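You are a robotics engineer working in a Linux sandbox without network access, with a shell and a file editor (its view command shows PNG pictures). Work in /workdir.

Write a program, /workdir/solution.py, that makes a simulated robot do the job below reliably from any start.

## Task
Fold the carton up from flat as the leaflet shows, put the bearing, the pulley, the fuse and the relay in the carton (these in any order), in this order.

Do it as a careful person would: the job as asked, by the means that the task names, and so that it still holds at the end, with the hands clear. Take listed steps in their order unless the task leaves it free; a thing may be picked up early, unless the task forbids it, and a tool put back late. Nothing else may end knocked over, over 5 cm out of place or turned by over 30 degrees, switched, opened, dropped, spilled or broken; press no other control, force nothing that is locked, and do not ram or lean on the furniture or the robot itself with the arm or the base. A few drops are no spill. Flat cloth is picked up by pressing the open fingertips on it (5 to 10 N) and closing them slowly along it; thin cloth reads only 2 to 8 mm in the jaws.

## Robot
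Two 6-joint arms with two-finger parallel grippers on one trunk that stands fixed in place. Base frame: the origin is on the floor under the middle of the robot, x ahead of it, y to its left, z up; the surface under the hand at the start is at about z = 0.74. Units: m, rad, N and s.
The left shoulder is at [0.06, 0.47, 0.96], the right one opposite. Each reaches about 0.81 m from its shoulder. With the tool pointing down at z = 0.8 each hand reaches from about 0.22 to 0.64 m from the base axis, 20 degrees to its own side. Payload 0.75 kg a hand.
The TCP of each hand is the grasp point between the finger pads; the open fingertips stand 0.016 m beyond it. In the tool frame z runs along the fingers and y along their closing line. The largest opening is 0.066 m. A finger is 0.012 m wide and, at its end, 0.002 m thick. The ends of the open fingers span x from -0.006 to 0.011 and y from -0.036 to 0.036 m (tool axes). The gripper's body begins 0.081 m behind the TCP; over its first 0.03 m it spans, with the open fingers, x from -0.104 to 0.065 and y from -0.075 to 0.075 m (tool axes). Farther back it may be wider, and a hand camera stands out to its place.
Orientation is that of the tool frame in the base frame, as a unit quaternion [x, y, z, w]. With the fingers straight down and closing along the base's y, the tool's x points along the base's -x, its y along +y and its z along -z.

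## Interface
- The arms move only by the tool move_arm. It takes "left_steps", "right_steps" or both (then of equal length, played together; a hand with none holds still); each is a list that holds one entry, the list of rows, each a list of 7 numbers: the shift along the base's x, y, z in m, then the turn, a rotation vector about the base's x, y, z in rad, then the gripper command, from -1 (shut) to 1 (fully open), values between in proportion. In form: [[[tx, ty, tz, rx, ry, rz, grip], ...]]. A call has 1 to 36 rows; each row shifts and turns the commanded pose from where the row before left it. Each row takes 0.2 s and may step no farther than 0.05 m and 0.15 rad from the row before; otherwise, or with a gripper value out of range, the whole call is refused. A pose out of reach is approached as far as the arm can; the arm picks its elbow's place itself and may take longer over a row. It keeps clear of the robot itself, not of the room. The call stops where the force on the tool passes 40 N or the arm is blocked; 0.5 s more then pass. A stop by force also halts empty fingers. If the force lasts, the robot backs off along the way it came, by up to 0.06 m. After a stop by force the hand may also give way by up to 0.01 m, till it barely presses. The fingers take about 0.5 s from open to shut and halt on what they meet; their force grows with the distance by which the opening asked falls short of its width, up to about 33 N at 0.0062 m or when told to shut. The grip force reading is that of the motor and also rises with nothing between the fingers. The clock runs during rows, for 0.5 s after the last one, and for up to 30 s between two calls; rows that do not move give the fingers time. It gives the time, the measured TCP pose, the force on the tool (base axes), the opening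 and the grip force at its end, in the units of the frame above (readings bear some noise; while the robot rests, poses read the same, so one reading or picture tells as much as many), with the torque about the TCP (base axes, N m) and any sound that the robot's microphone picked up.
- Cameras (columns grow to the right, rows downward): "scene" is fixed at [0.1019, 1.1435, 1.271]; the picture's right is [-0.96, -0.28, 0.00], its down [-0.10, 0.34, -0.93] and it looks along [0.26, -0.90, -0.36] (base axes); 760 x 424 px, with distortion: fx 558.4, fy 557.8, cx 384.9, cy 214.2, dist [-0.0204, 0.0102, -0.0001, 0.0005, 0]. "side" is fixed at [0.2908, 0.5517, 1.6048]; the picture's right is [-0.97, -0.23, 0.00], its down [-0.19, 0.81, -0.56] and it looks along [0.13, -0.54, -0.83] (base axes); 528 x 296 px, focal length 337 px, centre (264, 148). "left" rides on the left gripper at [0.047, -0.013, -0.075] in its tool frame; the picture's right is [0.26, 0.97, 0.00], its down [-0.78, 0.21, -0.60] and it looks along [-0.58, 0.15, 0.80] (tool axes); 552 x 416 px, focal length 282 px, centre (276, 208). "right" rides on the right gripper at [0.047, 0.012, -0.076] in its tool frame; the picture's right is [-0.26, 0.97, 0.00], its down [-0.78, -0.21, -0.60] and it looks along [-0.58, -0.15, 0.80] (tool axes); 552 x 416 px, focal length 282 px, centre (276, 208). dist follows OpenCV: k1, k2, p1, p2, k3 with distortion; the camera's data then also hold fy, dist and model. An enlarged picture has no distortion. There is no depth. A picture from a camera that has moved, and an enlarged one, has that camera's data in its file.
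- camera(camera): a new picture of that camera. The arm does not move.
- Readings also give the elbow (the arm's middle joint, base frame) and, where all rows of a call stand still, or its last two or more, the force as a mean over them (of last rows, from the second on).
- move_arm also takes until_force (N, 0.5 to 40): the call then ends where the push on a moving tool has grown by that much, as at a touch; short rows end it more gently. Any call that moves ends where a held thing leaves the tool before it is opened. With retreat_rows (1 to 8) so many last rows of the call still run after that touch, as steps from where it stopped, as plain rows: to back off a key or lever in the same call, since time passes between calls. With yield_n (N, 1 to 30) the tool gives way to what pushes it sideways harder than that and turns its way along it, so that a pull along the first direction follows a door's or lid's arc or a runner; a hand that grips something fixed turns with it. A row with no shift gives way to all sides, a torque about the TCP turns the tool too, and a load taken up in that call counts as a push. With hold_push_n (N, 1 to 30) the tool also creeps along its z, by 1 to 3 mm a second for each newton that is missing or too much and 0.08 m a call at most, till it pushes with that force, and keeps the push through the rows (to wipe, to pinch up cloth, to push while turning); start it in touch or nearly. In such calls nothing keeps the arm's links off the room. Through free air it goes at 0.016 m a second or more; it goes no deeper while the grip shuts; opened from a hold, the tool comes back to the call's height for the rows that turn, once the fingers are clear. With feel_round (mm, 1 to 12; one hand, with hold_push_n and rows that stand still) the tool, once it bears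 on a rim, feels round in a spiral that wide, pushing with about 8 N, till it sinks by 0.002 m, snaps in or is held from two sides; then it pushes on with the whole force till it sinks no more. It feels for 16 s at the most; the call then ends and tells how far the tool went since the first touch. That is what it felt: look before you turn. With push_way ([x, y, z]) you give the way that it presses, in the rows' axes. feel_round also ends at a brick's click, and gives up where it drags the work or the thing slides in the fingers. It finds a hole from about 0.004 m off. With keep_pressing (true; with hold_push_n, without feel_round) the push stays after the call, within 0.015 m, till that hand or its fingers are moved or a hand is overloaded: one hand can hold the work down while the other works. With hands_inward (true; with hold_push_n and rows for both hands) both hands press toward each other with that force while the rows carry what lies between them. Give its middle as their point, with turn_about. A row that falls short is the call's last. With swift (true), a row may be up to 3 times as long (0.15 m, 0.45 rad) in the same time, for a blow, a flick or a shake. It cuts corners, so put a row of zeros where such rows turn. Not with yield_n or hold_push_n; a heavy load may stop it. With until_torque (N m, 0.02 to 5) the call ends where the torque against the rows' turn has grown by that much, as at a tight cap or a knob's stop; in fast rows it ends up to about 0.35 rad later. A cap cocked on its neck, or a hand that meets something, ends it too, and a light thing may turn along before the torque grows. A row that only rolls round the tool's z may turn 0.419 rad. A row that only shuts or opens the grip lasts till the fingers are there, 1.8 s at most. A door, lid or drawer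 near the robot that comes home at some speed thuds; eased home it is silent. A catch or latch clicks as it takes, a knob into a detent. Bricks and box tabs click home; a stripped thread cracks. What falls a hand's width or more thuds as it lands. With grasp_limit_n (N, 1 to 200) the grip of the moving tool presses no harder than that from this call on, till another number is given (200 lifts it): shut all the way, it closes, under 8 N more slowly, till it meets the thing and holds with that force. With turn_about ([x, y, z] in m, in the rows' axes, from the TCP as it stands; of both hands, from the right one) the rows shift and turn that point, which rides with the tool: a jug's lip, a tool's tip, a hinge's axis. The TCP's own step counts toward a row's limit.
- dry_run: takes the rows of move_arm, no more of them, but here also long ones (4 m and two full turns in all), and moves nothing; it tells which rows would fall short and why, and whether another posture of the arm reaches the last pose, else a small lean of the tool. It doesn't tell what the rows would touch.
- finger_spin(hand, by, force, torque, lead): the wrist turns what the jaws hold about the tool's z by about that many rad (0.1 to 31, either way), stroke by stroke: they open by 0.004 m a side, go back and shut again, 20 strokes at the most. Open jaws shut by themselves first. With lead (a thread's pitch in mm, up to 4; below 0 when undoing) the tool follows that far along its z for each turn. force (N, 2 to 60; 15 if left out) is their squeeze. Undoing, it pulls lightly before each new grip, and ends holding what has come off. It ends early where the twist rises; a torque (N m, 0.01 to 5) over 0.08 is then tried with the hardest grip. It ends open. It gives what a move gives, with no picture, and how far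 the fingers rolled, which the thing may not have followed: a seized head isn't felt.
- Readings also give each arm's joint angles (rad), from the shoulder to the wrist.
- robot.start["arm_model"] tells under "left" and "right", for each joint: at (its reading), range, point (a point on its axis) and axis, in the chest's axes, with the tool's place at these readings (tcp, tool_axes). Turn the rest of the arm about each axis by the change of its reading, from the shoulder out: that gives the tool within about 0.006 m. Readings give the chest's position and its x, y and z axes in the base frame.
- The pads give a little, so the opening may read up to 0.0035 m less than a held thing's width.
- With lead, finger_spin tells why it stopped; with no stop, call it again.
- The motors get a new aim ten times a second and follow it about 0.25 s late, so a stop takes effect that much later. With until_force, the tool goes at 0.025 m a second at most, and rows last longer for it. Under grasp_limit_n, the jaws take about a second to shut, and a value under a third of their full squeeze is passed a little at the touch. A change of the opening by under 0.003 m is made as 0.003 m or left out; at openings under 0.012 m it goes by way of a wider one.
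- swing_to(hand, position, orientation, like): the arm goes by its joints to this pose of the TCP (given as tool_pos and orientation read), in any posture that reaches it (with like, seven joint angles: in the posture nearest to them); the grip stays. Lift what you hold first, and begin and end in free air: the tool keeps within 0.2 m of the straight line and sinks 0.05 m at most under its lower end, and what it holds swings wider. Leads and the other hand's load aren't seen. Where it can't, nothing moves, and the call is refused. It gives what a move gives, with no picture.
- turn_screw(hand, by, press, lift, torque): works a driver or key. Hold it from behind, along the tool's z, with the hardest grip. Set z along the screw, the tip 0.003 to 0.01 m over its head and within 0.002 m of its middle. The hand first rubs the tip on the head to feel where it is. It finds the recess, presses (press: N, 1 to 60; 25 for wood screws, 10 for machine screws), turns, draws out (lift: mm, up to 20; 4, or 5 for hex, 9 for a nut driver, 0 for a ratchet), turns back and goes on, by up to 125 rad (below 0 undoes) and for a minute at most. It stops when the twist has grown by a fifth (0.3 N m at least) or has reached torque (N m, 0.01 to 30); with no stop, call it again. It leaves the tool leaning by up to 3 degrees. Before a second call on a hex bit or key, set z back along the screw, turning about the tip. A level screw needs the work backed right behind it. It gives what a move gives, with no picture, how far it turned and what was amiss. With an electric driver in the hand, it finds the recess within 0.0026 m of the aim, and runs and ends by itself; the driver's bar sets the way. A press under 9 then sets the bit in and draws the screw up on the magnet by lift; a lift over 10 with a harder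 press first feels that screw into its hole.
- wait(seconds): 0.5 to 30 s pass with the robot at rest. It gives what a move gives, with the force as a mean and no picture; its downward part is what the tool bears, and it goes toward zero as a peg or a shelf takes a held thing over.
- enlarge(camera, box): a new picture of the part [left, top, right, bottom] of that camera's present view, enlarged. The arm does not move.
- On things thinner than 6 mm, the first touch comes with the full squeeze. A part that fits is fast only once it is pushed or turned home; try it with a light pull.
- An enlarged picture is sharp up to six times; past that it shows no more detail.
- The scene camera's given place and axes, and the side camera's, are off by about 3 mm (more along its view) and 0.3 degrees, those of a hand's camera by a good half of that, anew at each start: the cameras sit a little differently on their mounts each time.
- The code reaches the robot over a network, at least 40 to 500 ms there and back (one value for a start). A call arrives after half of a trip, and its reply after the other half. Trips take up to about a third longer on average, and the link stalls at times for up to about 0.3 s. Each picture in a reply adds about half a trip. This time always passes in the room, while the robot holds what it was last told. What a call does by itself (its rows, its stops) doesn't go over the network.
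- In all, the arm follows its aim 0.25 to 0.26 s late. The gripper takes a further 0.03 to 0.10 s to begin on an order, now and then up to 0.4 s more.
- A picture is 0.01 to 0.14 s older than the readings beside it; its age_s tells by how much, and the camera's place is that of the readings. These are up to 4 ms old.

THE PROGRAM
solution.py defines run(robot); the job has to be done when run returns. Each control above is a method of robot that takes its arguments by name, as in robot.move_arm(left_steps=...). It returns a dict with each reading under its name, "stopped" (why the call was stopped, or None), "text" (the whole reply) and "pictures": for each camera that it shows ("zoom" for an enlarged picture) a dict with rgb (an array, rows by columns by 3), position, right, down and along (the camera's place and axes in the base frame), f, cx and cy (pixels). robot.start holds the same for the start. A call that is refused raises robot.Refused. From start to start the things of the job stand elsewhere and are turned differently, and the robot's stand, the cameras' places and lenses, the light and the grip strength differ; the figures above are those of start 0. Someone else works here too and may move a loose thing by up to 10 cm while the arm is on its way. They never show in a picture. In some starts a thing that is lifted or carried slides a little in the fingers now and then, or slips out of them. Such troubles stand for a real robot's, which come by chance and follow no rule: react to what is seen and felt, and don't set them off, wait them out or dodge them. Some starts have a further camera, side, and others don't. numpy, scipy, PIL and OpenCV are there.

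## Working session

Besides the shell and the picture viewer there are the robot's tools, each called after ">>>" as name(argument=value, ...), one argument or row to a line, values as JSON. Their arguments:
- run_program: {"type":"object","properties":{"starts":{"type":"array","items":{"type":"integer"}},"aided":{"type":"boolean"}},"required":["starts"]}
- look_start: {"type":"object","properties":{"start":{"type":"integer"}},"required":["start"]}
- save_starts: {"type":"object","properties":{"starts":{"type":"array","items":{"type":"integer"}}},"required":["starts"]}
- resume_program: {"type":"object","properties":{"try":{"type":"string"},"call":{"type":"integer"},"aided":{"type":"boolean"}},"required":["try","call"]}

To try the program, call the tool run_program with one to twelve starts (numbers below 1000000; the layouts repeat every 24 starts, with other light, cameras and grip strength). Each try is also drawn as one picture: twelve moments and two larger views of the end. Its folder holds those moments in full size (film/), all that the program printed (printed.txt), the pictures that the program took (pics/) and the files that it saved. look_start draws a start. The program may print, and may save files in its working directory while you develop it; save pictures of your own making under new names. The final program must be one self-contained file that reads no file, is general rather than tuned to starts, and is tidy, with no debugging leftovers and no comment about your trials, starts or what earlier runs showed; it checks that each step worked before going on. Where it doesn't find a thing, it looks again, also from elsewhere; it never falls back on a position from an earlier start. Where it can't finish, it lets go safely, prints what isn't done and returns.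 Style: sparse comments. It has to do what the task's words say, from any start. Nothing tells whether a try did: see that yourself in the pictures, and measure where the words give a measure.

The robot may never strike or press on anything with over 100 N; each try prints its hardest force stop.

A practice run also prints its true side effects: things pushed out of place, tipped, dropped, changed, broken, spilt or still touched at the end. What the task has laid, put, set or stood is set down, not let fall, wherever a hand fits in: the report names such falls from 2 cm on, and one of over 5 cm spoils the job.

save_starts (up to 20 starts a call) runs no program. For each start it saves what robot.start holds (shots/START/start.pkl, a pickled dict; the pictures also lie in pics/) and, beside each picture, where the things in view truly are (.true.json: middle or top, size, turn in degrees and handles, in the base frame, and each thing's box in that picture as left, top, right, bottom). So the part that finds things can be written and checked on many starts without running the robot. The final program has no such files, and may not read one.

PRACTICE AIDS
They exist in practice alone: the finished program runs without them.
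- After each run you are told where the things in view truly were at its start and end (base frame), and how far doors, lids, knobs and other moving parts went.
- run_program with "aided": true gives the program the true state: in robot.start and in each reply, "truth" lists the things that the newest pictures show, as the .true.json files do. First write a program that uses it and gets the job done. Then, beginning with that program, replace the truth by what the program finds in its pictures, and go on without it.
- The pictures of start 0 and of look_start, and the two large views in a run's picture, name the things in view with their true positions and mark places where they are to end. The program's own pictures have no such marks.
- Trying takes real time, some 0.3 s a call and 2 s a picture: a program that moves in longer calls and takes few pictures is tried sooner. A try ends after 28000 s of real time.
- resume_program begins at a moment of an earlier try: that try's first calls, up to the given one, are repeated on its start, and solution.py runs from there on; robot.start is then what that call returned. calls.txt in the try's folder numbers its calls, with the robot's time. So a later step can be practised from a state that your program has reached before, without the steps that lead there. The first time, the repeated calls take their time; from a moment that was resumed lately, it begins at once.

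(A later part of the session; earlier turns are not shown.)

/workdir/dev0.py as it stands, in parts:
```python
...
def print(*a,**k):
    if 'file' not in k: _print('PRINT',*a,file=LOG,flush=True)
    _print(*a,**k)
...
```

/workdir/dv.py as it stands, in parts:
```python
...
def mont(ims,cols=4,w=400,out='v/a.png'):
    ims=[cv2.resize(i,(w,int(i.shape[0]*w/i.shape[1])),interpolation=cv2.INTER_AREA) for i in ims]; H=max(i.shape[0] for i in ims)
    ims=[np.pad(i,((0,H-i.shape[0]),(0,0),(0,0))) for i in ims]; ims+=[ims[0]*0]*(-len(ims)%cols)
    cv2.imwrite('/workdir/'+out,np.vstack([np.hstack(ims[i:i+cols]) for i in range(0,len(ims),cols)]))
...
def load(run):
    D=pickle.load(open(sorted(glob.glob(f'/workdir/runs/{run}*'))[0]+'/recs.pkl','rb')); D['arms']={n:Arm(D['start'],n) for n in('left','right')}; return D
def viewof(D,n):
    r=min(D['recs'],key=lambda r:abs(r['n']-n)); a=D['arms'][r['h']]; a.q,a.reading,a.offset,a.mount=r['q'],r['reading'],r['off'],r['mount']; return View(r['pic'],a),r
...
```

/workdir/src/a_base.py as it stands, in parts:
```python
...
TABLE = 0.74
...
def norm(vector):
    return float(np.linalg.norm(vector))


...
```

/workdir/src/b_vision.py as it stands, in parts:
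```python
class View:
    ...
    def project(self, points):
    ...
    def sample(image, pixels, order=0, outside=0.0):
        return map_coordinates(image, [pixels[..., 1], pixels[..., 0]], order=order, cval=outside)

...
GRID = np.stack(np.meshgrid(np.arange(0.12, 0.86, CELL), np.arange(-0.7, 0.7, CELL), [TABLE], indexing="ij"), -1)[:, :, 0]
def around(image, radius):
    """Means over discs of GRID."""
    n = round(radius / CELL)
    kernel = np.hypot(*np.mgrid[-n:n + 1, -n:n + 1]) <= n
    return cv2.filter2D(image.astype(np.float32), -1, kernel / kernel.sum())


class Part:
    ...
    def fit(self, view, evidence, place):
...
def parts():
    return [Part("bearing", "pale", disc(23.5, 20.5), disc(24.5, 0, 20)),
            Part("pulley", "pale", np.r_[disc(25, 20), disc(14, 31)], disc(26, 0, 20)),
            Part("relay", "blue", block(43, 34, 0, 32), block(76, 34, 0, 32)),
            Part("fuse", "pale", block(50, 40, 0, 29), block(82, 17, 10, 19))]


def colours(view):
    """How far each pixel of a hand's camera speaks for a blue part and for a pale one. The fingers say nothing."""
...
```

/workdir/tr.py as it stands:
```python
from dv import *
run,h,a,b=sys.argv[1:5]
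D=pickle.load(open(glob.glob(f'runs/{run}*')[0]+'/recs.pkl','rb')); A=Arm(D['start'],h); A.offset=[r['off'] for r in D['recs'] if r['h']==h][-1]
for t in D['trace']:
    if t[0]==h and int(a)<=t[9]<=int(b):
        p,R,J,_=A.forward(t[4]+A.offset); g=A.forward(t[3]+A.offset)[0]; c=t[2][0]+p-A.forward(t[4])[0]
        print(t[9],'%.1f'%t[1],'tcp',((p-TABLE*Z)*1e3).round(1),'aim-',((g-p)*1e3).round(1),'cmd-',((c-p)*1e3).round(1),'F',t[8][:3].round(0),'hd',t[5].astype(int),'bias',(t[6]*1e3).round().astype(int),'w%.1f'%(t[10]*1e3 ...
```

```bash
cd /workdir && ls runs | tail -12; d=$(ls -d runs/052_start0); n=$(grep -n "roll the left" $d/log.txt | head -1 | cut -d: -f1); sed -n "$n,\$p" $d/log.txt | sed 's/, / /g' | cut -c1-200 | head -110
```

```text
046_start4
047_start4
048_start4
049_start4
050_start4
051_start4
052_start0
052_start15
052_start19
052_start21
052_start3
052_start5
== 238 roll the left end over
241 look lr [394 -1] -0.1 z0.7 q0.99 n362 low=-1 lwt=7 liw=-6 | c=[398 -1] 0 bw=80 fw=81 lbe=79 lfe=80 rbe=80 rfe=80
241 look lr [394 -1] -0.1 z0.7 q0.99 n362 | c=[398 -1] 0 
  press r z3.0 F[-3 -5 18] r0.48
246 look l [394 0] 0.0 z0.9 q1.00 n182 lwt=1 | c=[398 -1] 0 bw=80 fw=81 lbe=79 lfe=80 rbe=80 rfe=80
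  plant [246 -2 0] ground 1.6 F 17
    [238 0 0] at [237 -3 0] w66 [-8 12 8] 19 
    [234 0 26] at [234 -3 24] w66 [-1 8 -5] 18 liw=7 low=5 lwt=8
    [228 0 39] at [230 -3 35] w66 [-1 7 -5] 17 liw=10 low=7 lwt=11
    [217 0 52] at [223 -2 46] w66 [-1 8 -4] 16 liw=15 low=5 lwt=21
    [197 0 57] at [194 -2 60] w66 [-10 11 11] 15 lwt=59 low=0
    [258 0 38] at [258 1 38] w66 [9 -4 -4] 17 lwt=26 liw=0
255 lift_flap left  | 
257 look l [395 -1] 0.0 z0.7 q0.98 n174 lwt=24 | c=[399 -1] 0 bw=80 fw=81 lbe=79 lfe=80 lwt=26 rbe=80 rfe=80
    [85 -76 43] at [86 -80 44] w0 [-14 14 11] 15 fw=92 lbe=78
    [85 -100 43] at [84 -99 42] w0 [7 -8 -5] 15 fw=89
260 push_wall left -1 100  | 
    [85 76 43] at [90 82 46] w0 [16 -7 -3] 18 bw=92
    [85 100 43] at [89 99 41] w0 [-12 8 2] 16 bw=89
263 push_wall left 1 100  | 
265 look l [394 -1] 1.1 z0.4 q0.95 n177 fw=87 bw=87 | c=[398 -1] 1 bw=89 fw=88 lbe=78 lfe=80 lwt=26 rbe=80 rfe=80
    [230 0 13] at [235 0 11] w14 [-9 8 4] 15 lwt=24
    [191 0 73] at [188 -1 73] w50 [2 0 1] 16 bw=88 liw=8 low=19 lwt=52
    [98 0 86] at [97 1 88] w66 [-5 6 4] 16 bw=82 fw=83 lbe=86 lfe=86 liw=9 low=72 lwt=63
    [71 0 76] at [72 2 78] w62 [-8 11 9] 16 bw=83 lbe=98 lfe=99 liw=8 low=91 lwt=61
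    [68 0 58] at [68 3 60] w56 [-7 8 6] 16 lbe=100 lfe=100 liw=17 lwt=74
    [71 0 36] at [72 -1 32] w48 [-6 7 5] 16 bw=85 fw=84 lbe=92 lfe=92 liw=44 low=90 lwt=84
STOP 273 stopped in row 2 (left hand): the held thing left the tool; the commanded pose is now the measured one
    [87 0 16] at [90 0 16] w30 [-7 8 4] 17 bw=86 fw=86 lbe=90 lfe=90 liw=56 lwt=99
    rock [112 20] lean 7 w9.1 [8 -5 1] liw=112 lwt=68 rfe=79
  TXT 276 heard: click click
    rock [112 18] lean -5 w8.7 [-10 15 10] liw=100 lwt=80
    rock [113 18] lean -9 w10.1 [-12 18 8] lwt=81
    rock [107 15] lean -9 w33.1 [-6 6 1] bw=87 fw=87 liw=98
    rock [105 19] lean -1 w33.1 [9 -10 -5] bw=88 fw=88
279 roll_end left  | 
282 look lr [396 -4] -0.4 z0.8 q0.95 n463 low=88 lwt=73 liw=99 | c=[401 -5] 0 bw=88 fw=88 lbe=90 lfe=90 liw=98 low=90 lwt=81 rbe=80 rfe=79
  seat [-116 0 62] [0 0 24] liw=89 lwt=91
    [113 0 80] at [116 1 80] w0 [0 0 -4]  liw=88
288 seat_end left  | 
== 288 roll the right end over
291 look lr [396 -2] -0.3 z0.8 q0.96 n456 row=0 rwt=4 riw=-5 | c=[400 -3] 0 bw=88 fw=88 lbe=90 lfe=90 liw=88 low=90 lwt=91 rbe=80 rfe=79
291 look lr [396 -2] -0.2 z0.8 q0.96 n453 | c=[400 -3] 0 
  press l z6.6 F[-7 8 16] r0.48
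295 look r [397 -3] -0.4 z1.0 q0.93 n200 rwt=1 | c=[401 -3] 0 bw=88 fw=88 lbe=90 lfe=90 liw=88 low=90 lwt=91 rbe=80 rfe=79
  plant [248 -3 0] ground -0.5 F 21
    [238 0 0] at [240 -2 0] w66 [-8 -14 12] 18 
    [234 0 26] at [236 -1 23] w66 [-1 -8 -6] 17 riw=7 row=4 rwt=8
    [228 0 39] at [232 -1 34] w66 [0 -9 -5] 14 riw=11 row=6 rwt=11
    [217 0 52] at [223 -1 46] w66 [0 -7 -3] 14 riw=15 row=4 rwt=26
    [197 0 57] at [194 -1 61] w66 [-7 -9 12] 13 rwt=61 row=0
    [258 0 38] at [259 -1 37] w66 [8 4 -4] 15 rwt=28 riw=0
303 lift_flap right  | 
305 look r [398 1] -0.2 z0.3 q0.81 n206 rwt=28 | c=[402 -5] 0 bw=88 fw=88 lbe=90 lfe=90 liw=88 low=90 lwt=91 rbe=80 rfe=79 rwt=28
    [85 -76 43] at [86 -79 44] w0 [-12 -13 12] 11 fw=91
    [85 -100 43] at [86 -100 41] w0 [6 8 -5] 13 rwt=27
308 push_wall right -1 100  | 
    [85 76 43] at [91 82 45] w0 [16 8 -2] 16 bw=91 liw=89
    [85 100 43] at [87 99 42] w0 [-10 -8 1] 13 
311 push_wall right 1 100  | 
313 look r [398 1] -1.3 z0.2 q0.80 n184 fw=89 bw=89 | c=[402 -5] -1 bw=91 fw=91 lbe=90 lfe=90 liw=89 low=90 lwt=91 rbe=80 rfe=79 rwt=27
    [228 0 17] at [238 3 15] w14 [-9 -9 6] 12 rwt=26
    [191 0 73] at [190 -1 71] w50 [2 0 1] 13 bw=89 fw=89 lwt=90 riw=9 row=17 rwt=56
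    [98 0 86] at [107 8 86] w66 [-6 -11 5] 13 rbe=82 rfe=82 riw=7 row=35 rwt=111
    [71 0 76] at [88 21 84] w62 [-8 -20 19] 13 rbe=87 rfe=87 row=26 rwt=123 riw=0
    [68 0 58] at [84 21 64] w57 [-3 -11 7] 15 rbe=86 rfe=86 row=21 rwt=124
    [71 0 36] at [77 3 32] w48 [-5 -8 4] 14 rbe=99 rfe=99 riw=7 row=7 rwt=149
    [87 0 16] at [89 2 17] w31 [-5 -7 5] 14 rbe=100 rfe=100 rwt=156 row=0
    rock [105 18] lean 8 w3.0 [9 7 1] rbe=87 rfe=90 row=4 rwt=83 riw=0
    rock [105 15] lean -4 w2.3 [-6 -9 8] fw=91 liw=90 rbe=90
    rock [106 15] lean -8 w3.0 [-8 -11 8] 
    rock [106 15] lean -12 w4.9 [-10 -14 7] rbe=91 rfe=91
    rock [107 15] lean -16 w7.0 [-10 -14 7] 
    rock [107 15] lean -18 w8.0 [-9 -15 9] rbe=92
    rock [103 14] lean -18 w33.1 [-7 -10 2] rbe=80 rfe=85
    rock [103 16] lean 2 w33.1 [9 10 -4] rfe=82
329 roll_end right  | 
332 look lr [402 12] 0.5 z0.9 q0.73 n411 row=98 rwt=75 riw=99 | c=[406 10] 1 bw=89 fw=91 lbe=90 lfe=90 liw=90 low=90 lwt=90 rbe=80 rfe=82 row=4 rwt=83
  seat [123 -10 40] [-2 -2 24] row=3
    [113 0 80] at [114 -2 80] w0 [1 0 -6]  rwt=82
341 seat_end right  | 
PRINT Trying to roll the right end over: the tabs did not click home.
347 look lr [401 12] 0.3 z0.8 q0.76 n384 row=95 rwt=75 riw=99 | c=[406 9] 1 bw=89 fw=91 lbe=90 lfe=90 liw=90 low=90 lwt=90 rbe=80 rfe=82 row=3 rwt=82
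347 look lr [401 12] 0.3 z0.8 q0.76 n389 | c=[406 9] 1 
  press l z6.5 F[-3 4 18] r0.47
    [85 -76 43] at [86 -82 45] w0 [-13 -15 9] 16 rfe=81
    [85 -100 43] at [85 -104 44] w0 [7 8 -5] 16 
353 push_wall right -1 100  | 
    [85 76 43] at [87 77 48] w0 [17 8 -3] 15 bw=91
    [85 100 43] at [84 96 44] w0 [-12 -8 1] 15 
356 push_wall right 1 100  | 
358 look r [401 15] -2.1 z-0.2 q0.92 n171 fw=89 bw=90 | c=[404 7] -2 bw=91 fw=91 lbe=90 lfe=90 liw=90 low=90 lwt=90 rbe=80 rfe=81 row=3 rwt=82
    [98 0 86] at [99 -5 89] w66 [-6 -6 4] 15 rbe=81 rfe=80 riw=4 row=12 rwt=124
    [71 0 76] at [67 -7 81] w62 [-5 -5 5] 14 fw=90 rfe=100 row=5
    [68 0 58] at [65 -7 58] w55 [-7 -6 3] 13 rbe=80 rfe=98 riw=0 row=0
    [71 0 36] at [70 -7 32] w48 [-7 -8 2] 14 rbe=79 rfe=96
    [87 0 16] at [87 -4 17] w31 [-6 -9 2] 13 rwt=83
    rock [103 16] lean 10 w3.6 [9 9 -6] rfe=105
    rock [104 14] lean -2 w2.1 [-7 -9 3] 
    rock [104 14] lean -5 w2.9 [-8 -11 3] 
    rock [104 14] lean -9 w4.7 [-9 -13 4] rfe=106
    rock [104 14] lean -13 w6.7 [-9 -15 5] rfe=107
    rock [103 15] lean -17 w8.2 [-11 -15 4] rfe=108
    rock [102 14] lean -18 w33.3 [-3 -3 2] rfe=100
    rock [101 19] lean 2 w33.3 [9 10 -5] rfe=95
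372 roll_end right  | 
375 look lr [399 12] -2.0 z1.1 q0.74 n403 row=100 rwt=77 riw=99 | c=[403 10] -2 bw=91 fw=90 lbe=90 lfe=90 liw=90 low=90 lwt=90 rbe=79 rfe=80 row=3 rwt=83
PRINT Trying to roll the right end over: a fingertip found nothing to stand on.
391 look lr [394 -1] -2.8 z1.0 q0.78 n392 row=97 rwt=75 riw=99 | c=[400 -4] -2 bw=90 fw=91 lbe=90 lfe=90 liw=90 low=90 lwt=89 rbe=79 rfe=62 rwt=82
391 look lr [395 -1] -2.8 z1.0 q0.78 n392 | c=[400 -4] -2 
```

```bash
cd /workdir && for s in 5 3; do d=runs/052_start$s; n=$(grep -n "roll the left" $d/log.txt | head -1 | cut -d: -f1); echo "#### $s"; sed -n "$n,\$p" $d/log.txt | sed 's/, / /g' | grep -v "look\|push_wall\|\[85 \|plant\|press" | cut -c1-130 | awk '/lift_flap/{p=1} /roll_end/{print; p=0; c++} p&&c<(S==5?1:2){print}' S=$s; done
```

```text
#### 5
262 lift_flap left  | 
    [230 0 13] at [237 0 11] w14 [-9 8 6] 17 lwt=18
    [191 0 73] at [189 0 72] w49 [2 0 1] 19 liw=21 low=20 lwt=39
    [98 0 86] at [98 3 89] w66 [-6 5 5] 17 bw=81 fw=81 lbe=87 lfe=87 liw=22 low=77 lwt=44
    [71 0 76] at [72 3 79] w63 [-6 11 8] 18 lbe=105 lfe=105 liw=23 low=92 lwt=46
    [68 0 58] at [70 6 61] w55 [-8 10 9] 17 lbe=106 lfe=106 liw=31 lwt=60
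    [71 0 36] at [72 8 47] w49 [-11 16 23] 15 lbe=99 lfe=99 liw=87 lwt=26
STOP 280 stopped in row 2 (left hand): the held thing left the tool; the commanded pose is now the measured one
    [87 0 16] at [92 4 17] w30 [-2 4 5] 16 bw=83 fw=83 lbe=90 lfe=90 liw=100 low=89 lwt=57
    rock [114 16] lean 7 w9.0 [9 -4 -1] bw=84 fw=84 liw=120 low=90 lwt=60 rbe=79
    rock [115 15] lean -5 w8.6 [-9 14 10] liw=119 lwt=61
    rock [115 15] lean -8 w10.1 [-12 18 8] liw=118
    rock [116 15] lean -12 w13.4 [-10 19 8] lwt=62
    rock [117 14] lean -16 w16.6 [-10 20 7] 
    rock [118 14] lean -19 w19.7 [-10 21 6] liw=117 lwt=63
    rock [113 13] lean -20 w33.6 [-10 15 0] lbe=91 lfe=91 liw=113 lwt=53
    rock [103 17] lean 1 w33.0 [10 -10 -5] lbe=89 lfe=89 liw=107 low=88 lwt=47
289 roll_end left  | 
#### 3
250 lift_flap left  | 
    [227 0 18] at [232 -1 16] w15 [-8 8 7] 16 
    [191 0 73] at [188 -1 72] w50 [8 -5 -8] 16 liw=12 low=18 lwt=49
    [98 0 86] at [99 -1 87] w66 [-6 6 4] 15 bw=82 fw=83 lbe=85 lfe=85 low=65 lwt=69
    [71 0 76] at [72 0 76] w62 [-7 10 6] 15 lbe=95 lfe=96 liw=9 low=91 lwt=63
    [68 0 58] at [69 1 57] w55 [0 4 6] 17 bw=83 lbe=97 lfe=97 liw=24 lwt=72
    [71 0 36] at [73 2 34] w48 [-7 7 5] 17 bw=84 fw=84 lbe=93 lfe=93 liw=42 lwt=83
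STOP 268 stopped in row 2 (left hand): the held thing left the tool; the commanded pose is now the measured one
    [87 0 16] at [90 3 16] w30 [-7 9 4] 12 bw=86 fw=86 lbe=90 lfe=90 liw=55 low=90 lwt=99
    rock [111 18] lean 7 w10.7 [4 0 1] liw=108 lwt=70
    rock [110 16] lean -3 w15.0 [-7 11 4] liw=109 rfe=79
    rock [111 17] lean 7 w9.4 [9 -6 -4] liw=112 lwt=68 rbe=79
  TXT 273 heard: click click
    rock [112 16] lean -5 w8.7 [-9 15 10] liw=101 lwt=80
    rock [112 16] lean -8 w9.9 [-10 18 8] liw=100
    rock [103 14] lean -9 w33.0 [-4 4 0] bw=87 fw=87 liw=99
    rock [100 19] lean -0 w33.0 [10 -11 -4] bw=88 fw=88
276 roll_end left  | 
301 lift_flap right  | 
    [227 0 18] at [235 2 17] w14 [-9 -9 7] 13 riw=3 rwt=26
    [191 0 73] at [189 -1 73] w49 [7 2 -8] 10 bw=89 fw=89 riw=11 row=17 rwt=54
    [98 0 86] at [109 8 88] w66 [-5 -10 5] 12 lwt=91 rbe=81 rfe=81 row=31 rwt=96
    [71 0 76] at [86 19 88] w62 [-9 -19 20] 11 rbe=90 rfe=90 riw=4 row=27 rwt=119
    [68 0 58] at [81 20 70] w55 [-8 -16 21] 12 rbe=95 rfe=95 row=28
    [71 0 36] at [76 3 32] w48 [-6 -9 4] 12 rbe=100 rfe=100 riw=10 row=7 rwt=147
    [87 0 16] at [89 2 18] w30 [-5 -8 4] 12 rwt=153 row=0
    rock [105 18] lean 8 w3.2 [8 6 -1] liw=89 rbe=92 rfe=94 row=7 rwt=82 riw=0
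    rock [105 17] lean -4 w2.5 [-9 -10 8] rbe=94
    rock [107 15] lean -8 w3.2 [-9 -14 7] rbe=93 rfe=93
    rock [107 15] lean -12 w5.2 [-10 -15 7] rbe=94
    rock [109 15] lean -15 w6.8 [-10 -16 7] rbe=93
    rock [108 15] lean -16 w7.2 [-11 -16 7] rbe=94
    rock [103 15] lean -16 w33.1 [-8 -11 1] rbe=80 rfe=88
    rock [99 19] lean 4 w33.1 [9 9 -4] rbe=78 rfe=87
327 roll_end right  | 
367 roll_end right  | 
```

```bash
cd /workdir
for s in 15 19; do echo "### $s"; sed 's/, / /g' runs/052_start$s/log.txt | grep -v "^    \[" | cut -c1-170 | head -$([ $s = 15 ] && echo 75 || echo 36); done
```

```text
### 15
== 0 find the blank
cal [0.3 0.2]
cal [0.8 0.6 0.8 1.4]
cal [0.8 0.5 0.8 1.7 1.5 1.0]
cal [0.9 0.6 1.0 1.6 1.5 1.1 0.9 0.7]
cal [0.6 0.5 1.1 1.8 1.5 1.0 1.2 0.7 1.4 1.0]
== 16 look over the table
25 survey b0.89[61 46] p0.87[44 32] f0.87[48 -25] b0.85[61 46] p0.78[44 32] b0.78[61 46]
edge 0.336
== 25 move the bearing aside
27 confirm bearing [613 459] 0 | [620 459 750] 159
== 27 move the pulley aside
29 confirm pulley [436 319] 0 | [442 319 755] 132
32 pick pulley tip [436 317 6] lean 0 w49.1 [1 0 6]
38 down [429 420 6] local [-314 -147] w49.1 [4 0 12]
42 confirm pulley [429 420] 0 | [435 421 755] 132
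== 42 move the relay aside
51 survey p0.97[43 42] b0.88[61 46] f0.86[48 -25] b0.86[61 46] b0.80[61 46] p0.74[43 42]
66 survey p0.96[43 42] f0.94[48 -25] p0.89[43 42] b0.89[61 46] f0.85[48 -25] b0.75[61 46]
PRINT Trying to move the relay aside: the relay is not to be seen.
77 survey p0.99[43 42] p0.92[43 42] b0.89[61 46] f0.88[48 -25] b0.84[61 46] b0.81[61 46]
92 survey p0.97[43 42] f0.94[48 -25] p0.94[43 42] b0.89[61 46] f0.85[48 -25] b0.84[61 46]
PRINT Trying to move the relay aside: the relay is not to be seen.
103 survey p0.99[43 42] p0.91[43 42] b0.89[61 46] f0.87[48 -25] b0.86[61 46] b0.80[61 46]
118 survey p0.98[43 42] f0.94[48 -25] b0.90[61 46] p0.89[43 42] f0.86[48 -25] b0.80[61 46]
PRINT Trying to move the relay aside: the relay is not to be seen.
== 120 move the fuse aside
122 confirm fuse [478 -248] 81 | [479 -253 754] 83
125 pick fuse tip [480 -248 8] lean 0 w39.6 [1 -1 8]
132 down [476 -426 8] local [494 107] w39.6 [-2 0 14]
136 confirm fuse [476 -426] 84 | [475 -430 754] 82
== 136 raise the front wall
139 look lr [495 80] -14.3 z0.1 q0.96 n415 fw=-0 rfe=0 lfe=0 | c=[499 77] -15 
139 look lr [495 80] -14.3 z0.1 q0.96 n415 | c=[499 77] -15 
  press l z3.6 F[-1 1 15] r0.51 r z4.2 F[-1 -3 18] r0.48
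148 look lr [456 8] -3.3 z0.2 q0.90 n362 | c=[460 4] -4 
  press l z3.2 F[-3 3 17] r0.40
154 look r [457 6] -3.3 z0.3 q0.89 n172 | c=[460 4] -4 
  plant [196 -102 0] ground 0.1 F 13
161 lift_ear right -1  | 
163 look r [457 7] -3.2 z0.2 q0.90 n174 rfe=0 | c=[461 4] -4 
PRINT Trying to raise the front wall: the ear slipped off the finger.
169 look lr [458 8] -3.2 z0.2 q0.91 n355 fw=-0 rfe=-1 lfe=-1 | c=[461 4] -4 
169 look lr [458 8] -3.2 z0.2 q0.92 n355 | c=[461 4] -4 
  press l z3.4 F[-2 3 18] r0.46 r z4.4 F[-5 -6 15] r0.44
177 look lr [451 -1] 0.2 z0.2 q0.88 n352 | c=[454 -4] 0 
  press l z2.9 F[1 1 17] r0.39
182 look r [451 -2] 0.3 z0.3 q0.87 n173 | c=[455 -5] 0 
  plant [194 -102 0] ground -0.1 F 13
189 lift_ear right -1  | 
191 look r [452 -2] 0.3 z0.2 q0.89 n168 rfe=0 | c=[455 -5] 0 rfe=7
PRINT Trying to raise the front wall: the ear slipped off the finger.
197 look lr [453 -1] 0.4 z0.2 q0.87 n349 fw=0 rfe=6 lfe=-1 | c=[456 -5] 0 rfe=7
197 look lr [453 -1] 0.4 z0.2 q0.87 n349 | c=[456 -5] 0 
  press l z2.9 F[1 2 18] r0.39
202 look r [453 -3] 0.4 z0.2 q0.89 n164 | c=[457 -6] 0 
  plant [195 -104 0] ground -0.1 F 18
209 lift_ear right -1  | 
211 look r [453 -4] 0.3 z0.2 q0.87 n173 rfe=17 | c=[457 -6] 0 rfe=20
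217 pull_wall right -1  | fw=15 rfe=24
220 look lr [464 -9] 0.4 z0.2 q0.84 n341 fw=13 rfe=24 | c=[467 -12] 0 fw=15 rfe=24
223 flatten_ear right -1  | 
225 look r [464 -10] 0.0 z0.3 q0.91 n171 fw=13 rfe=5 | c=[467 -13] 0 fw=11 rfe=9
  press l z3.5 F[-4 3 15] r0.53
242 overfold_wall right -1 -40  | 
245 look lr [473 -7] -1.1 z0.9 q0.92 n450 fw=83 rfe=-34 lfe=-35 | c=[476 -11] -2 fw=84 lfe=-35 rfe=-35
== 245 raise the back wall
245 look lr [473 -7] -1.1 z1.0 q0.92 n449 bw=-0 rbe=-0 lbe=0 | c=[476 -11] -2 fw=84 lfe=-35 rfe=-35
245 look lr [473 -7] -1.1 z1.0 q0.92 n449 | c=[476 -11] -2 
  press l z3.0 F[0 2 17] r0.47 r z4.1 F[-7 -4 17] r0.46
PRINT Trying to raise the back wall: the carton is not where it was looked for.
PRINT Trying to raise the back wall: the carton is not where it was looked for.
PRINT Trying to raise the back wall: the carton is not where it was looked for.
PRINT Trying to raise the back wall: the carton is not where it was looked for.
PRINT Trying to raise the back wall: the carton is not where it was looked for.
### 19
== 0 find the blank
cal [0.2 0.1]
cal [0.8 0.8 0.7 0.9]
cal [0.9 1.2 0.8 1.3 0.9 1.4]
cal [0.7 1.1 0.6 1.3 0.7 1.4 1.2 0.9]
cal [0.8 0.6 0.8 1.1 0.6 1.4 1.1 1.0 0.5 1.9]
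== 16 look over the table
25 survey p0.94[29 30] b0.91[41 48] f0.88[58 -29] f0.87[58 -30] r0.82[42 -44] p0.78[59 -30] p0.70[82 42]
edge 0.208
== 25 move the bearing aside
27 confirm bearing [409 478] 0 | [414 478 750] 33
== 27 move the pulley aside
29 confirm pulley [290 299] 0 | [295 298 755] 122
32 pick pulley tip [290 299 6] lean 0 w48.5 [0 0 7]
42 down [300 539 5] local [-488 236] w48.5 [2 0 12]
46 confirm pulley [302 542] 0 | [308 543 755] 125
== 46 move the relay aside
48 confirm relay [424 -439] 42 | [422 -449 756] 43
== 48 move the fuse aside
50 confirm fuse [580 -294] 153 | [586 -299 754] 154
53 pick fuse tip [580 -294 6] lean 0 w39.5 [-12 -4 4]
59 down [576 -425 6] local [476 -39] w39.5 [4 0 12]
63 confirm fuse [576 -426] 153 | [581 -430 754] 154
== 63 raise the front wall
66 look lr [358 -1] 31.9 z0.1 q0.95 n352 fw=0 rfe=-0 lfe=0 | c=[363 -2] 32 
66 look lr [358 -1] 31.9 z0.1 q0.94 n352 | c=[363 -2] 32 
PRINT Trying to raise the front wall: a fingertip found nothing to stand on.
83 look lr [358 -1] 31.8 z0.1 q0.95 n342 fw=0 rfe=-0 lfe=0 | c=[363 -2] 32 
83 look lr [358 -1] 31.8 z0.1 q0.95 n342 | c=[363 -2] 32 
PRINT Trying to raise the front wall: a fingertip found nothing to stand on.
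100 look lr [359 0] 31.9 z0.1 q0.95 n341 fw=0 rfe=-0 lfe=0 | c=[364 -2] 32 
100 look lr [359 0] 31.9 z0.1 q0.94 n341 | c=[364 -2] 32 
PRINT Trying to raise the front wall: a fingertip found nothing to stand on.
117 look lr [358 0] 31.7 z0.0 q0.96 n346 fw=0 rfe=-0 lfe=0 | c=[363 -2] 32 
117 look lr [358 0] 31.7 z0.0 q0.95 n346 | c=[363 -2] 32 
PRINT Trying to raise the front wall: a fingertip found nothing to stand on.
```

```bash
cd /workdir && python3 tr.py 052_start19 left 66 79 | cut -c1-150; python3 tr.py 052_start19 right 66 70| cut -c1-150; sed -n 67,72p runs/052_start19/calls.txt | cut -c1-200; cat > t1.py <<'E'
from dv import *
D=load('052_start15'); ims=[]
for r in D['recs']:
    if 42<r['n']<=66 and r['h']=='right':
        v,_=viewof(D,r['n']); im=v.picture['rgb'][...,::-1].copy(); t=r['truth'].get('relay')
        p=v.project(np.array([0.70,-0.19,0.76])); cv2.circle(im,tuple(map(int,p)),25,(0,0,255),1); ims.append(im); print(r['n'],v.position.round(2),norm(v.position-[.7,-.19,.74]),p, t and t['centre'])
mont(ims,4,400)
E
python3 t1.py
```

```text
67 99.6 tcp [264.  132.6  32.3] aim- [-0.7  0.3 -0.4] cmd- [ 0.6 -1.1  3.5] F [ 0. -1.  3.] hd [ 1  1  1 -1 -1  1] bias [-2 -6 -1  3  5 -3] w0.0
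68 100.4 tcp [264.4 132.7  30.8] aim- [-1.1  0.3 -8.9] cmd- [-1.9  2.7 -9.6] F [ 0. -2.  3.] hd [ 1  1  1 -1 -1  1] bias [-3 -6  0  5  4 -5] w0.0
69 101.2 tcp [264.4 132.9  30.6] aim- [-1.1  0.1 -8.7] cmd- [ -4.    6.2 -13.8] F [ 1. -2.  4.] hd [ 1  1  1 -1 -1  1] bias [-3 -6  0  5  4 -5] w0.0
70 102.0 tcp [264.3 133.   30.5] aim- [-1.  -0.  -8.6] cmd- [ -6.1   9.9 -18.1] F [ 0. -2.  4.] hd [ 1  1  1 -1 -1  1] bias [-3 -6  0  5  4 -5] w0.0
71 102.8 tcp [264.2 133.2  30.3] aim- [-0.9 -0.2 -8.4] cmd- [ -8.2  13.5 -22.2] F [ 0. -2.  3.] hd [ 1  1  1 -1 -1  1] bias [-3 -6  0  5  4 -5] w0.0
72 103.5 tcp [264.3 133.3  30.3] aim- [-1.  -0.3 -8.4] cmd- [-10.4  17.3 -26.3] F [ 0. -2.  4.] hd [ 1  1  1 -1 -1  1] bias [-3 -6  0  5  4 -5] w0.0
73 104.3 tcp [264.2 133.5  30.2] aim- [-0.9 -0.5 -8.3] cmd- [-12.6  21.  -30.3] F [ 1. -1.  4.] hd [ 1  1  1 -1 -1  1] bias [-3 -6  0  5  4 -5] w0.0
74 105.1 tcp [264.1 133.6  30.1] aim- [-0.8 -0.6 -8.2] cmd- [-14.7  24.8 -34.3] F [-0. -2.  3.] hd [ 1  1  1 -1 -1  1] bias [-3 -6  0  5  4 -5] w0.0
75 105.9 tcp [264.1 133.7  30. ] aim- [-0.8 -0.7 -8.1] cmd- [-17.   28.7 -38.1] F [ 1. -2.  2.] hd [ 1  1  1 -1 -1  1] bias [-3 -6  0  5  4 -5] w0.0
76 106.6 tcp [263.7 133.7  29.9] aim- [-0.4 -0.7 -8. ] cmd- [-18.9  32.8 -41.9] F [ 2. -2.  3.] hd [ 1  1  1 -1 -1  1] bias [-3 -6  0  5  4 -5] w0.0
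77 108.2 tcp [280.5 109.7 101.9] aim- [-23.1  33.7 -44.3] cmd- [-20.7  30.9 -34.4] F [ 3. -7. -5.] hd [ 1 -1  1  1  1 -1] bias [-3 -6  0  5  4 -5] w12
78 110.6 tcp [390.3 199.1 188.2] aim- [-20.2  33.5 -46.8] cmd- [-15.5  31.2 -38.6] F [-8.  4. -0.] hd [-1  1 -1  1  1 -1] bias [-3 -6  0  5  4 -5] w65
79 112.0 tcp [390.4 199.  188.4] aim- [-20.4  33.6 -47. ] cmd- [ 3.8 -1.6  9.1] F [-6.  3. -0.] hd [-1  1 -1  1  1 -1] bias [-3 -6  0  5  4 -5] w65.5
67 99.6 tcp [ 436.4 -142.7   31.5] aim- [-0.4 -2.   0.4] cmd- [2.2 0.9 7. ] F [1. 0. 4.] hd [ 1  1  1  1 -1 -1] bias [-2 -5 -3  4  4 -1] w0.0
68 100.4 tcp [ 434.1 -144.5   22.9] aim- [ 1.8 -0.2 -1. ] cmd- [ 2.1 -0.1 -0.6] F [1. 1. 3.] hd [ 1  1  1  1 -1 -1] bias [-2 -5 -4  4  5 -1] w0.0
69 101.2 tcp [ 433.4 -145.1   20.3] aim- [2.5 0.4 1.6] cmd- [ 0.1 -2.1 -4.2] F [5. 2. 8.] hd [ 1  1  1  1 -1 -1] bias [-2 -5 -4  4  5 -1] w0.0
70 102.0 tcp [ 433.4 -145.1   20.2] aim- [2.5 0.4 1.7] cmd- [ -2.7  -4.7 -10.2] F [-1. -1. 13.] hd [ 1  1  1  1 -1 -1] bias [-2 -5 -4  4  5 -1] w0.0
67 99.6 s move_arm
68 100.4 s move_arm
69 101.2 s move_arm
70 102.0 s move_arm
71 102.8 s move_arm
72 103.5 s move_arm
45 [ 0.22 -0.38  1.03] 0.5911853537978281 [335.5  340.22] [0.698, -0.187, 0.756]
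48 [ 0.36 -0.43  1.03] 0.5111599889395994 [491.59 262.51] [0.698, -0.187, 0.756]
51 [ 0.43 -0.34  1.  ] 0.40237219720295897 [361.2  191.53] [0.698, -0.187, 0.756]
54 [ 0.16 -0.35  1.03] 0.6362690096785416 [197.28 352.94] [0.698, -0.187, 0.756]
57 [ 0.32 -0.27  1.02] 0.4843937669208529 [228.04 292.85] [0.698, -0.187, 0.756]
60 [ 0.29 -0.53  1.03] 0.6061417931794336 [713.14 193.29] [0.698, -0.187, 0.756]
63 [ 0.43 -0.48  1.01] 0.4808689332912672 [598.24 132.38] [0.698, -0.187, 0.756]
66 [ 0.48 -0.33  0.96] 0.33835851245049203 [370.09 126.26] [0.698, -0.187, 0.756]
```

View /workdir/v/a.png

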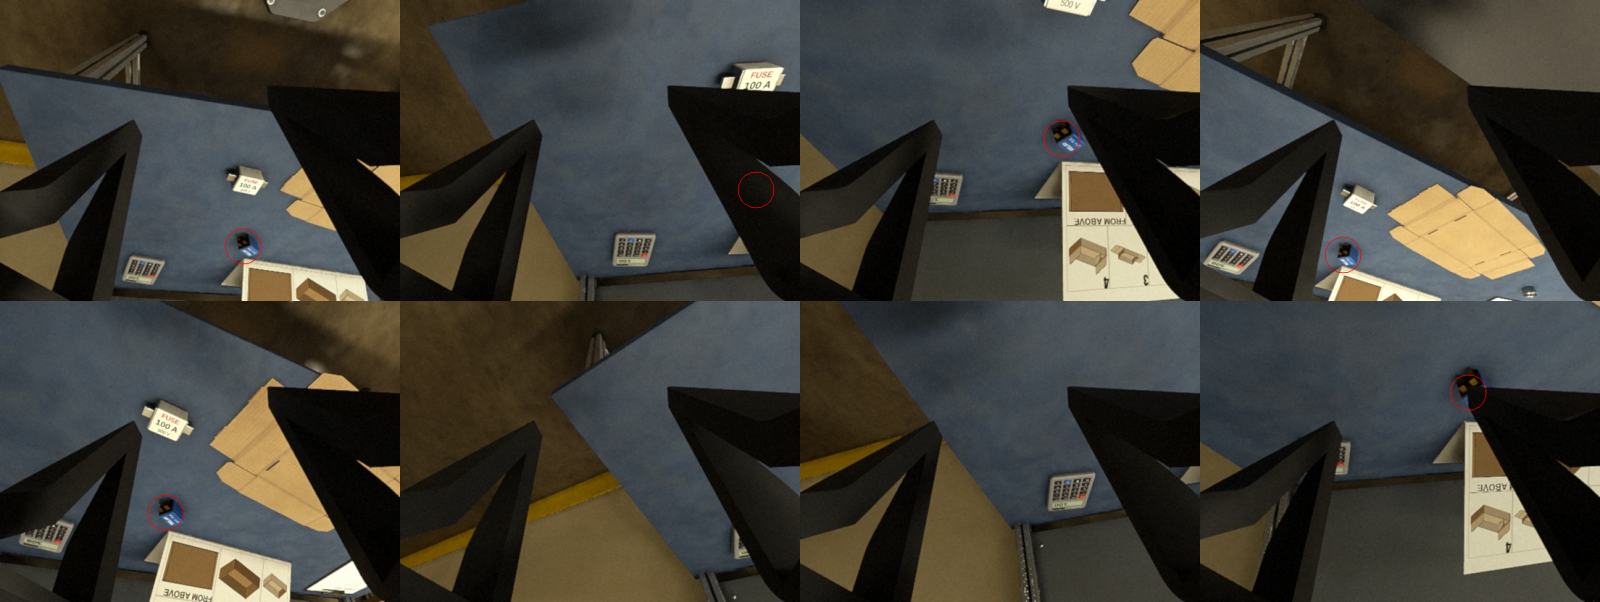

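```bash
cd /workdir && cat > t1.py <<'E'
from dv import *
D=load('052_start15'); ims=[]; P=parts(); R=P[2]
for n in 45,51,54,57,66:
    v,r=viewof(D,n); t=r['truth']['relay']; c=np.array([*t['centre'][:2],TABLE]); ev=colours(v)['blue']
    above = v.sample(ev, v.project(GRID + 0.018 * Z)) > 0.3
    promise = (around(above, 0.02) - 1.4 * around(above, 0.056))
    print(n,t['yaw'],t.get('size'),R.fit(v,ev,c),promise[np.linalg.norm(GRID-c,axis=-1)<.03].max())
    p=v.project(c+.016*Z).astype(int); crop=lambda im:cv2.resize(im[p[1]-35:p[1]+35,p[0]-35:p[0]+35],(280,280),interpolation=cv2.INTER_CUBIC)
    ims+=[crop(v.picture['rgb'][...,::-1].copy()),crop(np.dstack([np.uint8((ev+1)*127)]*3))]
mont(ims[::2]+ims[1::2],5,280)
E
python3 t1.py; cat s13.py
```

```text
45 -131.0 [0.06, 0.034, 0.032] (0.4874271750450134, array([ 0.7 , -0.18,  0.74]), 48) 0.43834582
51 -131.0 [0.06, 0.034, 0.032] (0.6026519536972046, array([ 0.7 , -0.17,  0.74]), 45) 0.49365363
54 -131.0 [0.06, 0.034, 0.032] (0.49448317289352417, array([ 0.7 , -0.18,  0.74]), 39) 0.5316815
57 -131.0 [0.06, 0.034, 0.032] (0.6381053924560547, array([ 0.7 , -0.17,  0.74]), 45) 0.56736106
66 -131.0 [0.06, 0.034, 0.032] (0.4233455955982208, array([ 0.7 , -0.18,  0.74]), 48) 0.1404346
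from dv import *
for run in sys.argv[1:]:
    D=load(run); out=[]
    for r in D['recs']:
        v,_=viewof(D,r['n']); t0=time.time(); f=spot_parts(v,parts()); T=r['truth']; o=[]
        for p,(sc,pl,yaw) in f.items():
            if p.name in T: o.append('%s%.2f/%d'%(p.name[0],sc,norm(pl[:2]-T[p.name]['centre'][:2])*1e3))
        out.append(f"{r['n']}{r['h'][0]}:"+','.join(o))
    print(run,' '.join(out[:34]),'%.2fs'%(time.time()-t0))
```

View /workdir/v/a.png

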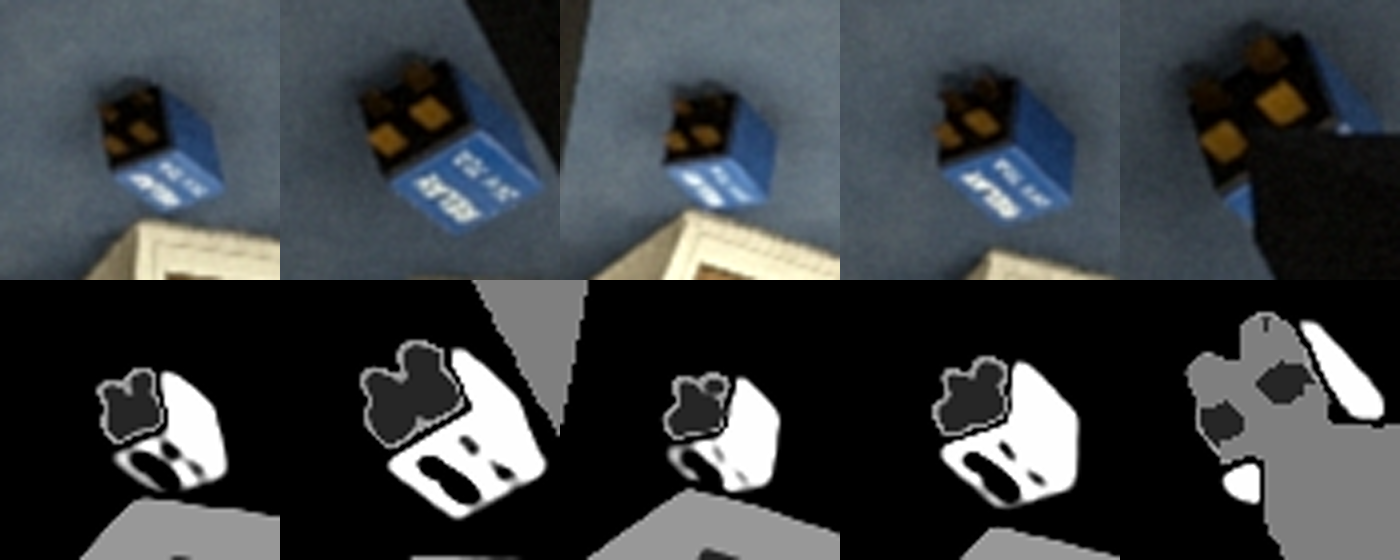

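```bash
cd /workdir && for d in runs/051* runs/052_start{0,3,5,15}; do echo "## $d"; sed 's/, / /g' $d/log.txt | awk '/plant \[19/{p=1} p{print} /lift_ear/{p=0}' | cut -c1-90 | grep -v "^    \[181\|^    \[205"| sed 's/^ *//; s/ w66//' | paste -sd'|' | sed 's/|plant/\nplant/g; s/lift_ear//g'; done
```

```text
## runs/051_start4

## runs/052_start0
plant [195 -103 0] ground -0.5 F 19|[186 -100 0] at [186 -102 0] [-8 -16 7] 19 |[184 -100 17] at [185 -100 16] [0 -10 -6] 19 rfe=13|[179 -100 31] at [180 -100 30] [-1 -9 -4] 21 rfe=24|[168 -100 48] at [168 -100 48] [0 -7 -1] 19 rfe=42|113  right -1  | 
plant [195 97 0] ground -0.5 F 17|[186 100 0] at [184 98 0] [-13 -16 6] 19 |[184 100 17] at [182 99 17] [0 -8 -5] 19 rbe=13|[179 100 31] at [178 99 29] [1 -7 -4] 17 rbe=24|[168 100 48] at [166 98 48] [0 -7 -1] 18 rbe=41|177  right 1  | 
## runs/052_start3
plant [194 -102 0] ground -0.9 F 18|[186 -100 0] at [187 -101 1] [-5 -16 8] 19 |[184 -100 17] at [185 -100 17] [-1 -10 -6] 18 rfe=13|[179 -100 31] at [181 -99 30] [-1 -9 -3] 18 rfe=24|[168 -100 48] at [169 -100 48] [-1 -9 0] 18 rfe=41|94  right -1  | 
plant [195 96 0] ground -1.2 F 17|[186 100 0] at [186 95 0] [-9 -14 8] 17 |[184 100 17] at [184 100 17] [2 -8 -6] 14 rbe=13|[179 100 31] at [179 99 32] [2 -7 -4] 15 rbe=26|[168 100 48] at [167 99 49] [-1 -6 -1] 14 rbe=42|162  right 1  | 
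## runs/052_start5
plant [194 -103 0] ground 1.3 F 14|[186 -100 0] at [187 -103 0] [-9 -17 7] 15 |[184 -100 17] at [184 -100 16] [-1 -10 -6] 14 rfe=13|[179 -100 31] at [180 -101 30] [0 -7 -5] 13 rfe=24|[168 -100 48] at [169 -101 47] [-2 -10 0] 10 rfe=40|94  right -1  | 
plant [194 96 0] ground 0.9 F 13|[186 100 0] at [187 96 0] [-14 -18 8] 18 |[184 100 17] at [185 99 16] [-2 -9 -4] 19 rbe=13|[179 100 31] at [181 99 29] [-1 -9 -3] 19 rbe=23|[168 100 48] at [169 99 48] [-2 -9 0] 17 rbe=41|164  right 1  | 
## runs/052_start15
plant [196 -102 0] ground 0.1 F 13|[186 -100 0] at [185 -103 1] [-9 -16 6] 20 |[184 -100 17] at [183 -102 15] [-1 -8 -6] 19 rfe=11|[179 -100 31] at [167 -109 31] [0 0 -6] 21 rfe=0|[168 -100 48] at [159 -109 45] [-1 0 -7] 18 |161  right -1  | 
plant [194 -102 0] ground -0.1 F 13|[186 -100 0] at [185 -104 1] [-9 -15 6] 17 |[184 -100 17] at [183 -103 15] [-1 -10 -6] 18 rfe=11|[179 -100 31] at [180 -103 27] [-1 -8 -5] 18 rfe=22|[168 -100 48] at [157 -109 45] [0 0 -6] 16 rfe=7|189  right -1  | 
plant [195 -104 0] ground -0.1 F 18|[186 -100 0] at [183 -103 0] [-9 -14 7] 17 |[184 -100 17] at [176 -102 19] [-1 -7 -3] 17 rfe=24|[179 -100 31] at [167 -107 32] [0 0 -7] 17 rfe=37|[168 -100 48] at [158 -108 45] [0 0 -8] 15 rfe=48|209  right -1  | 
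```

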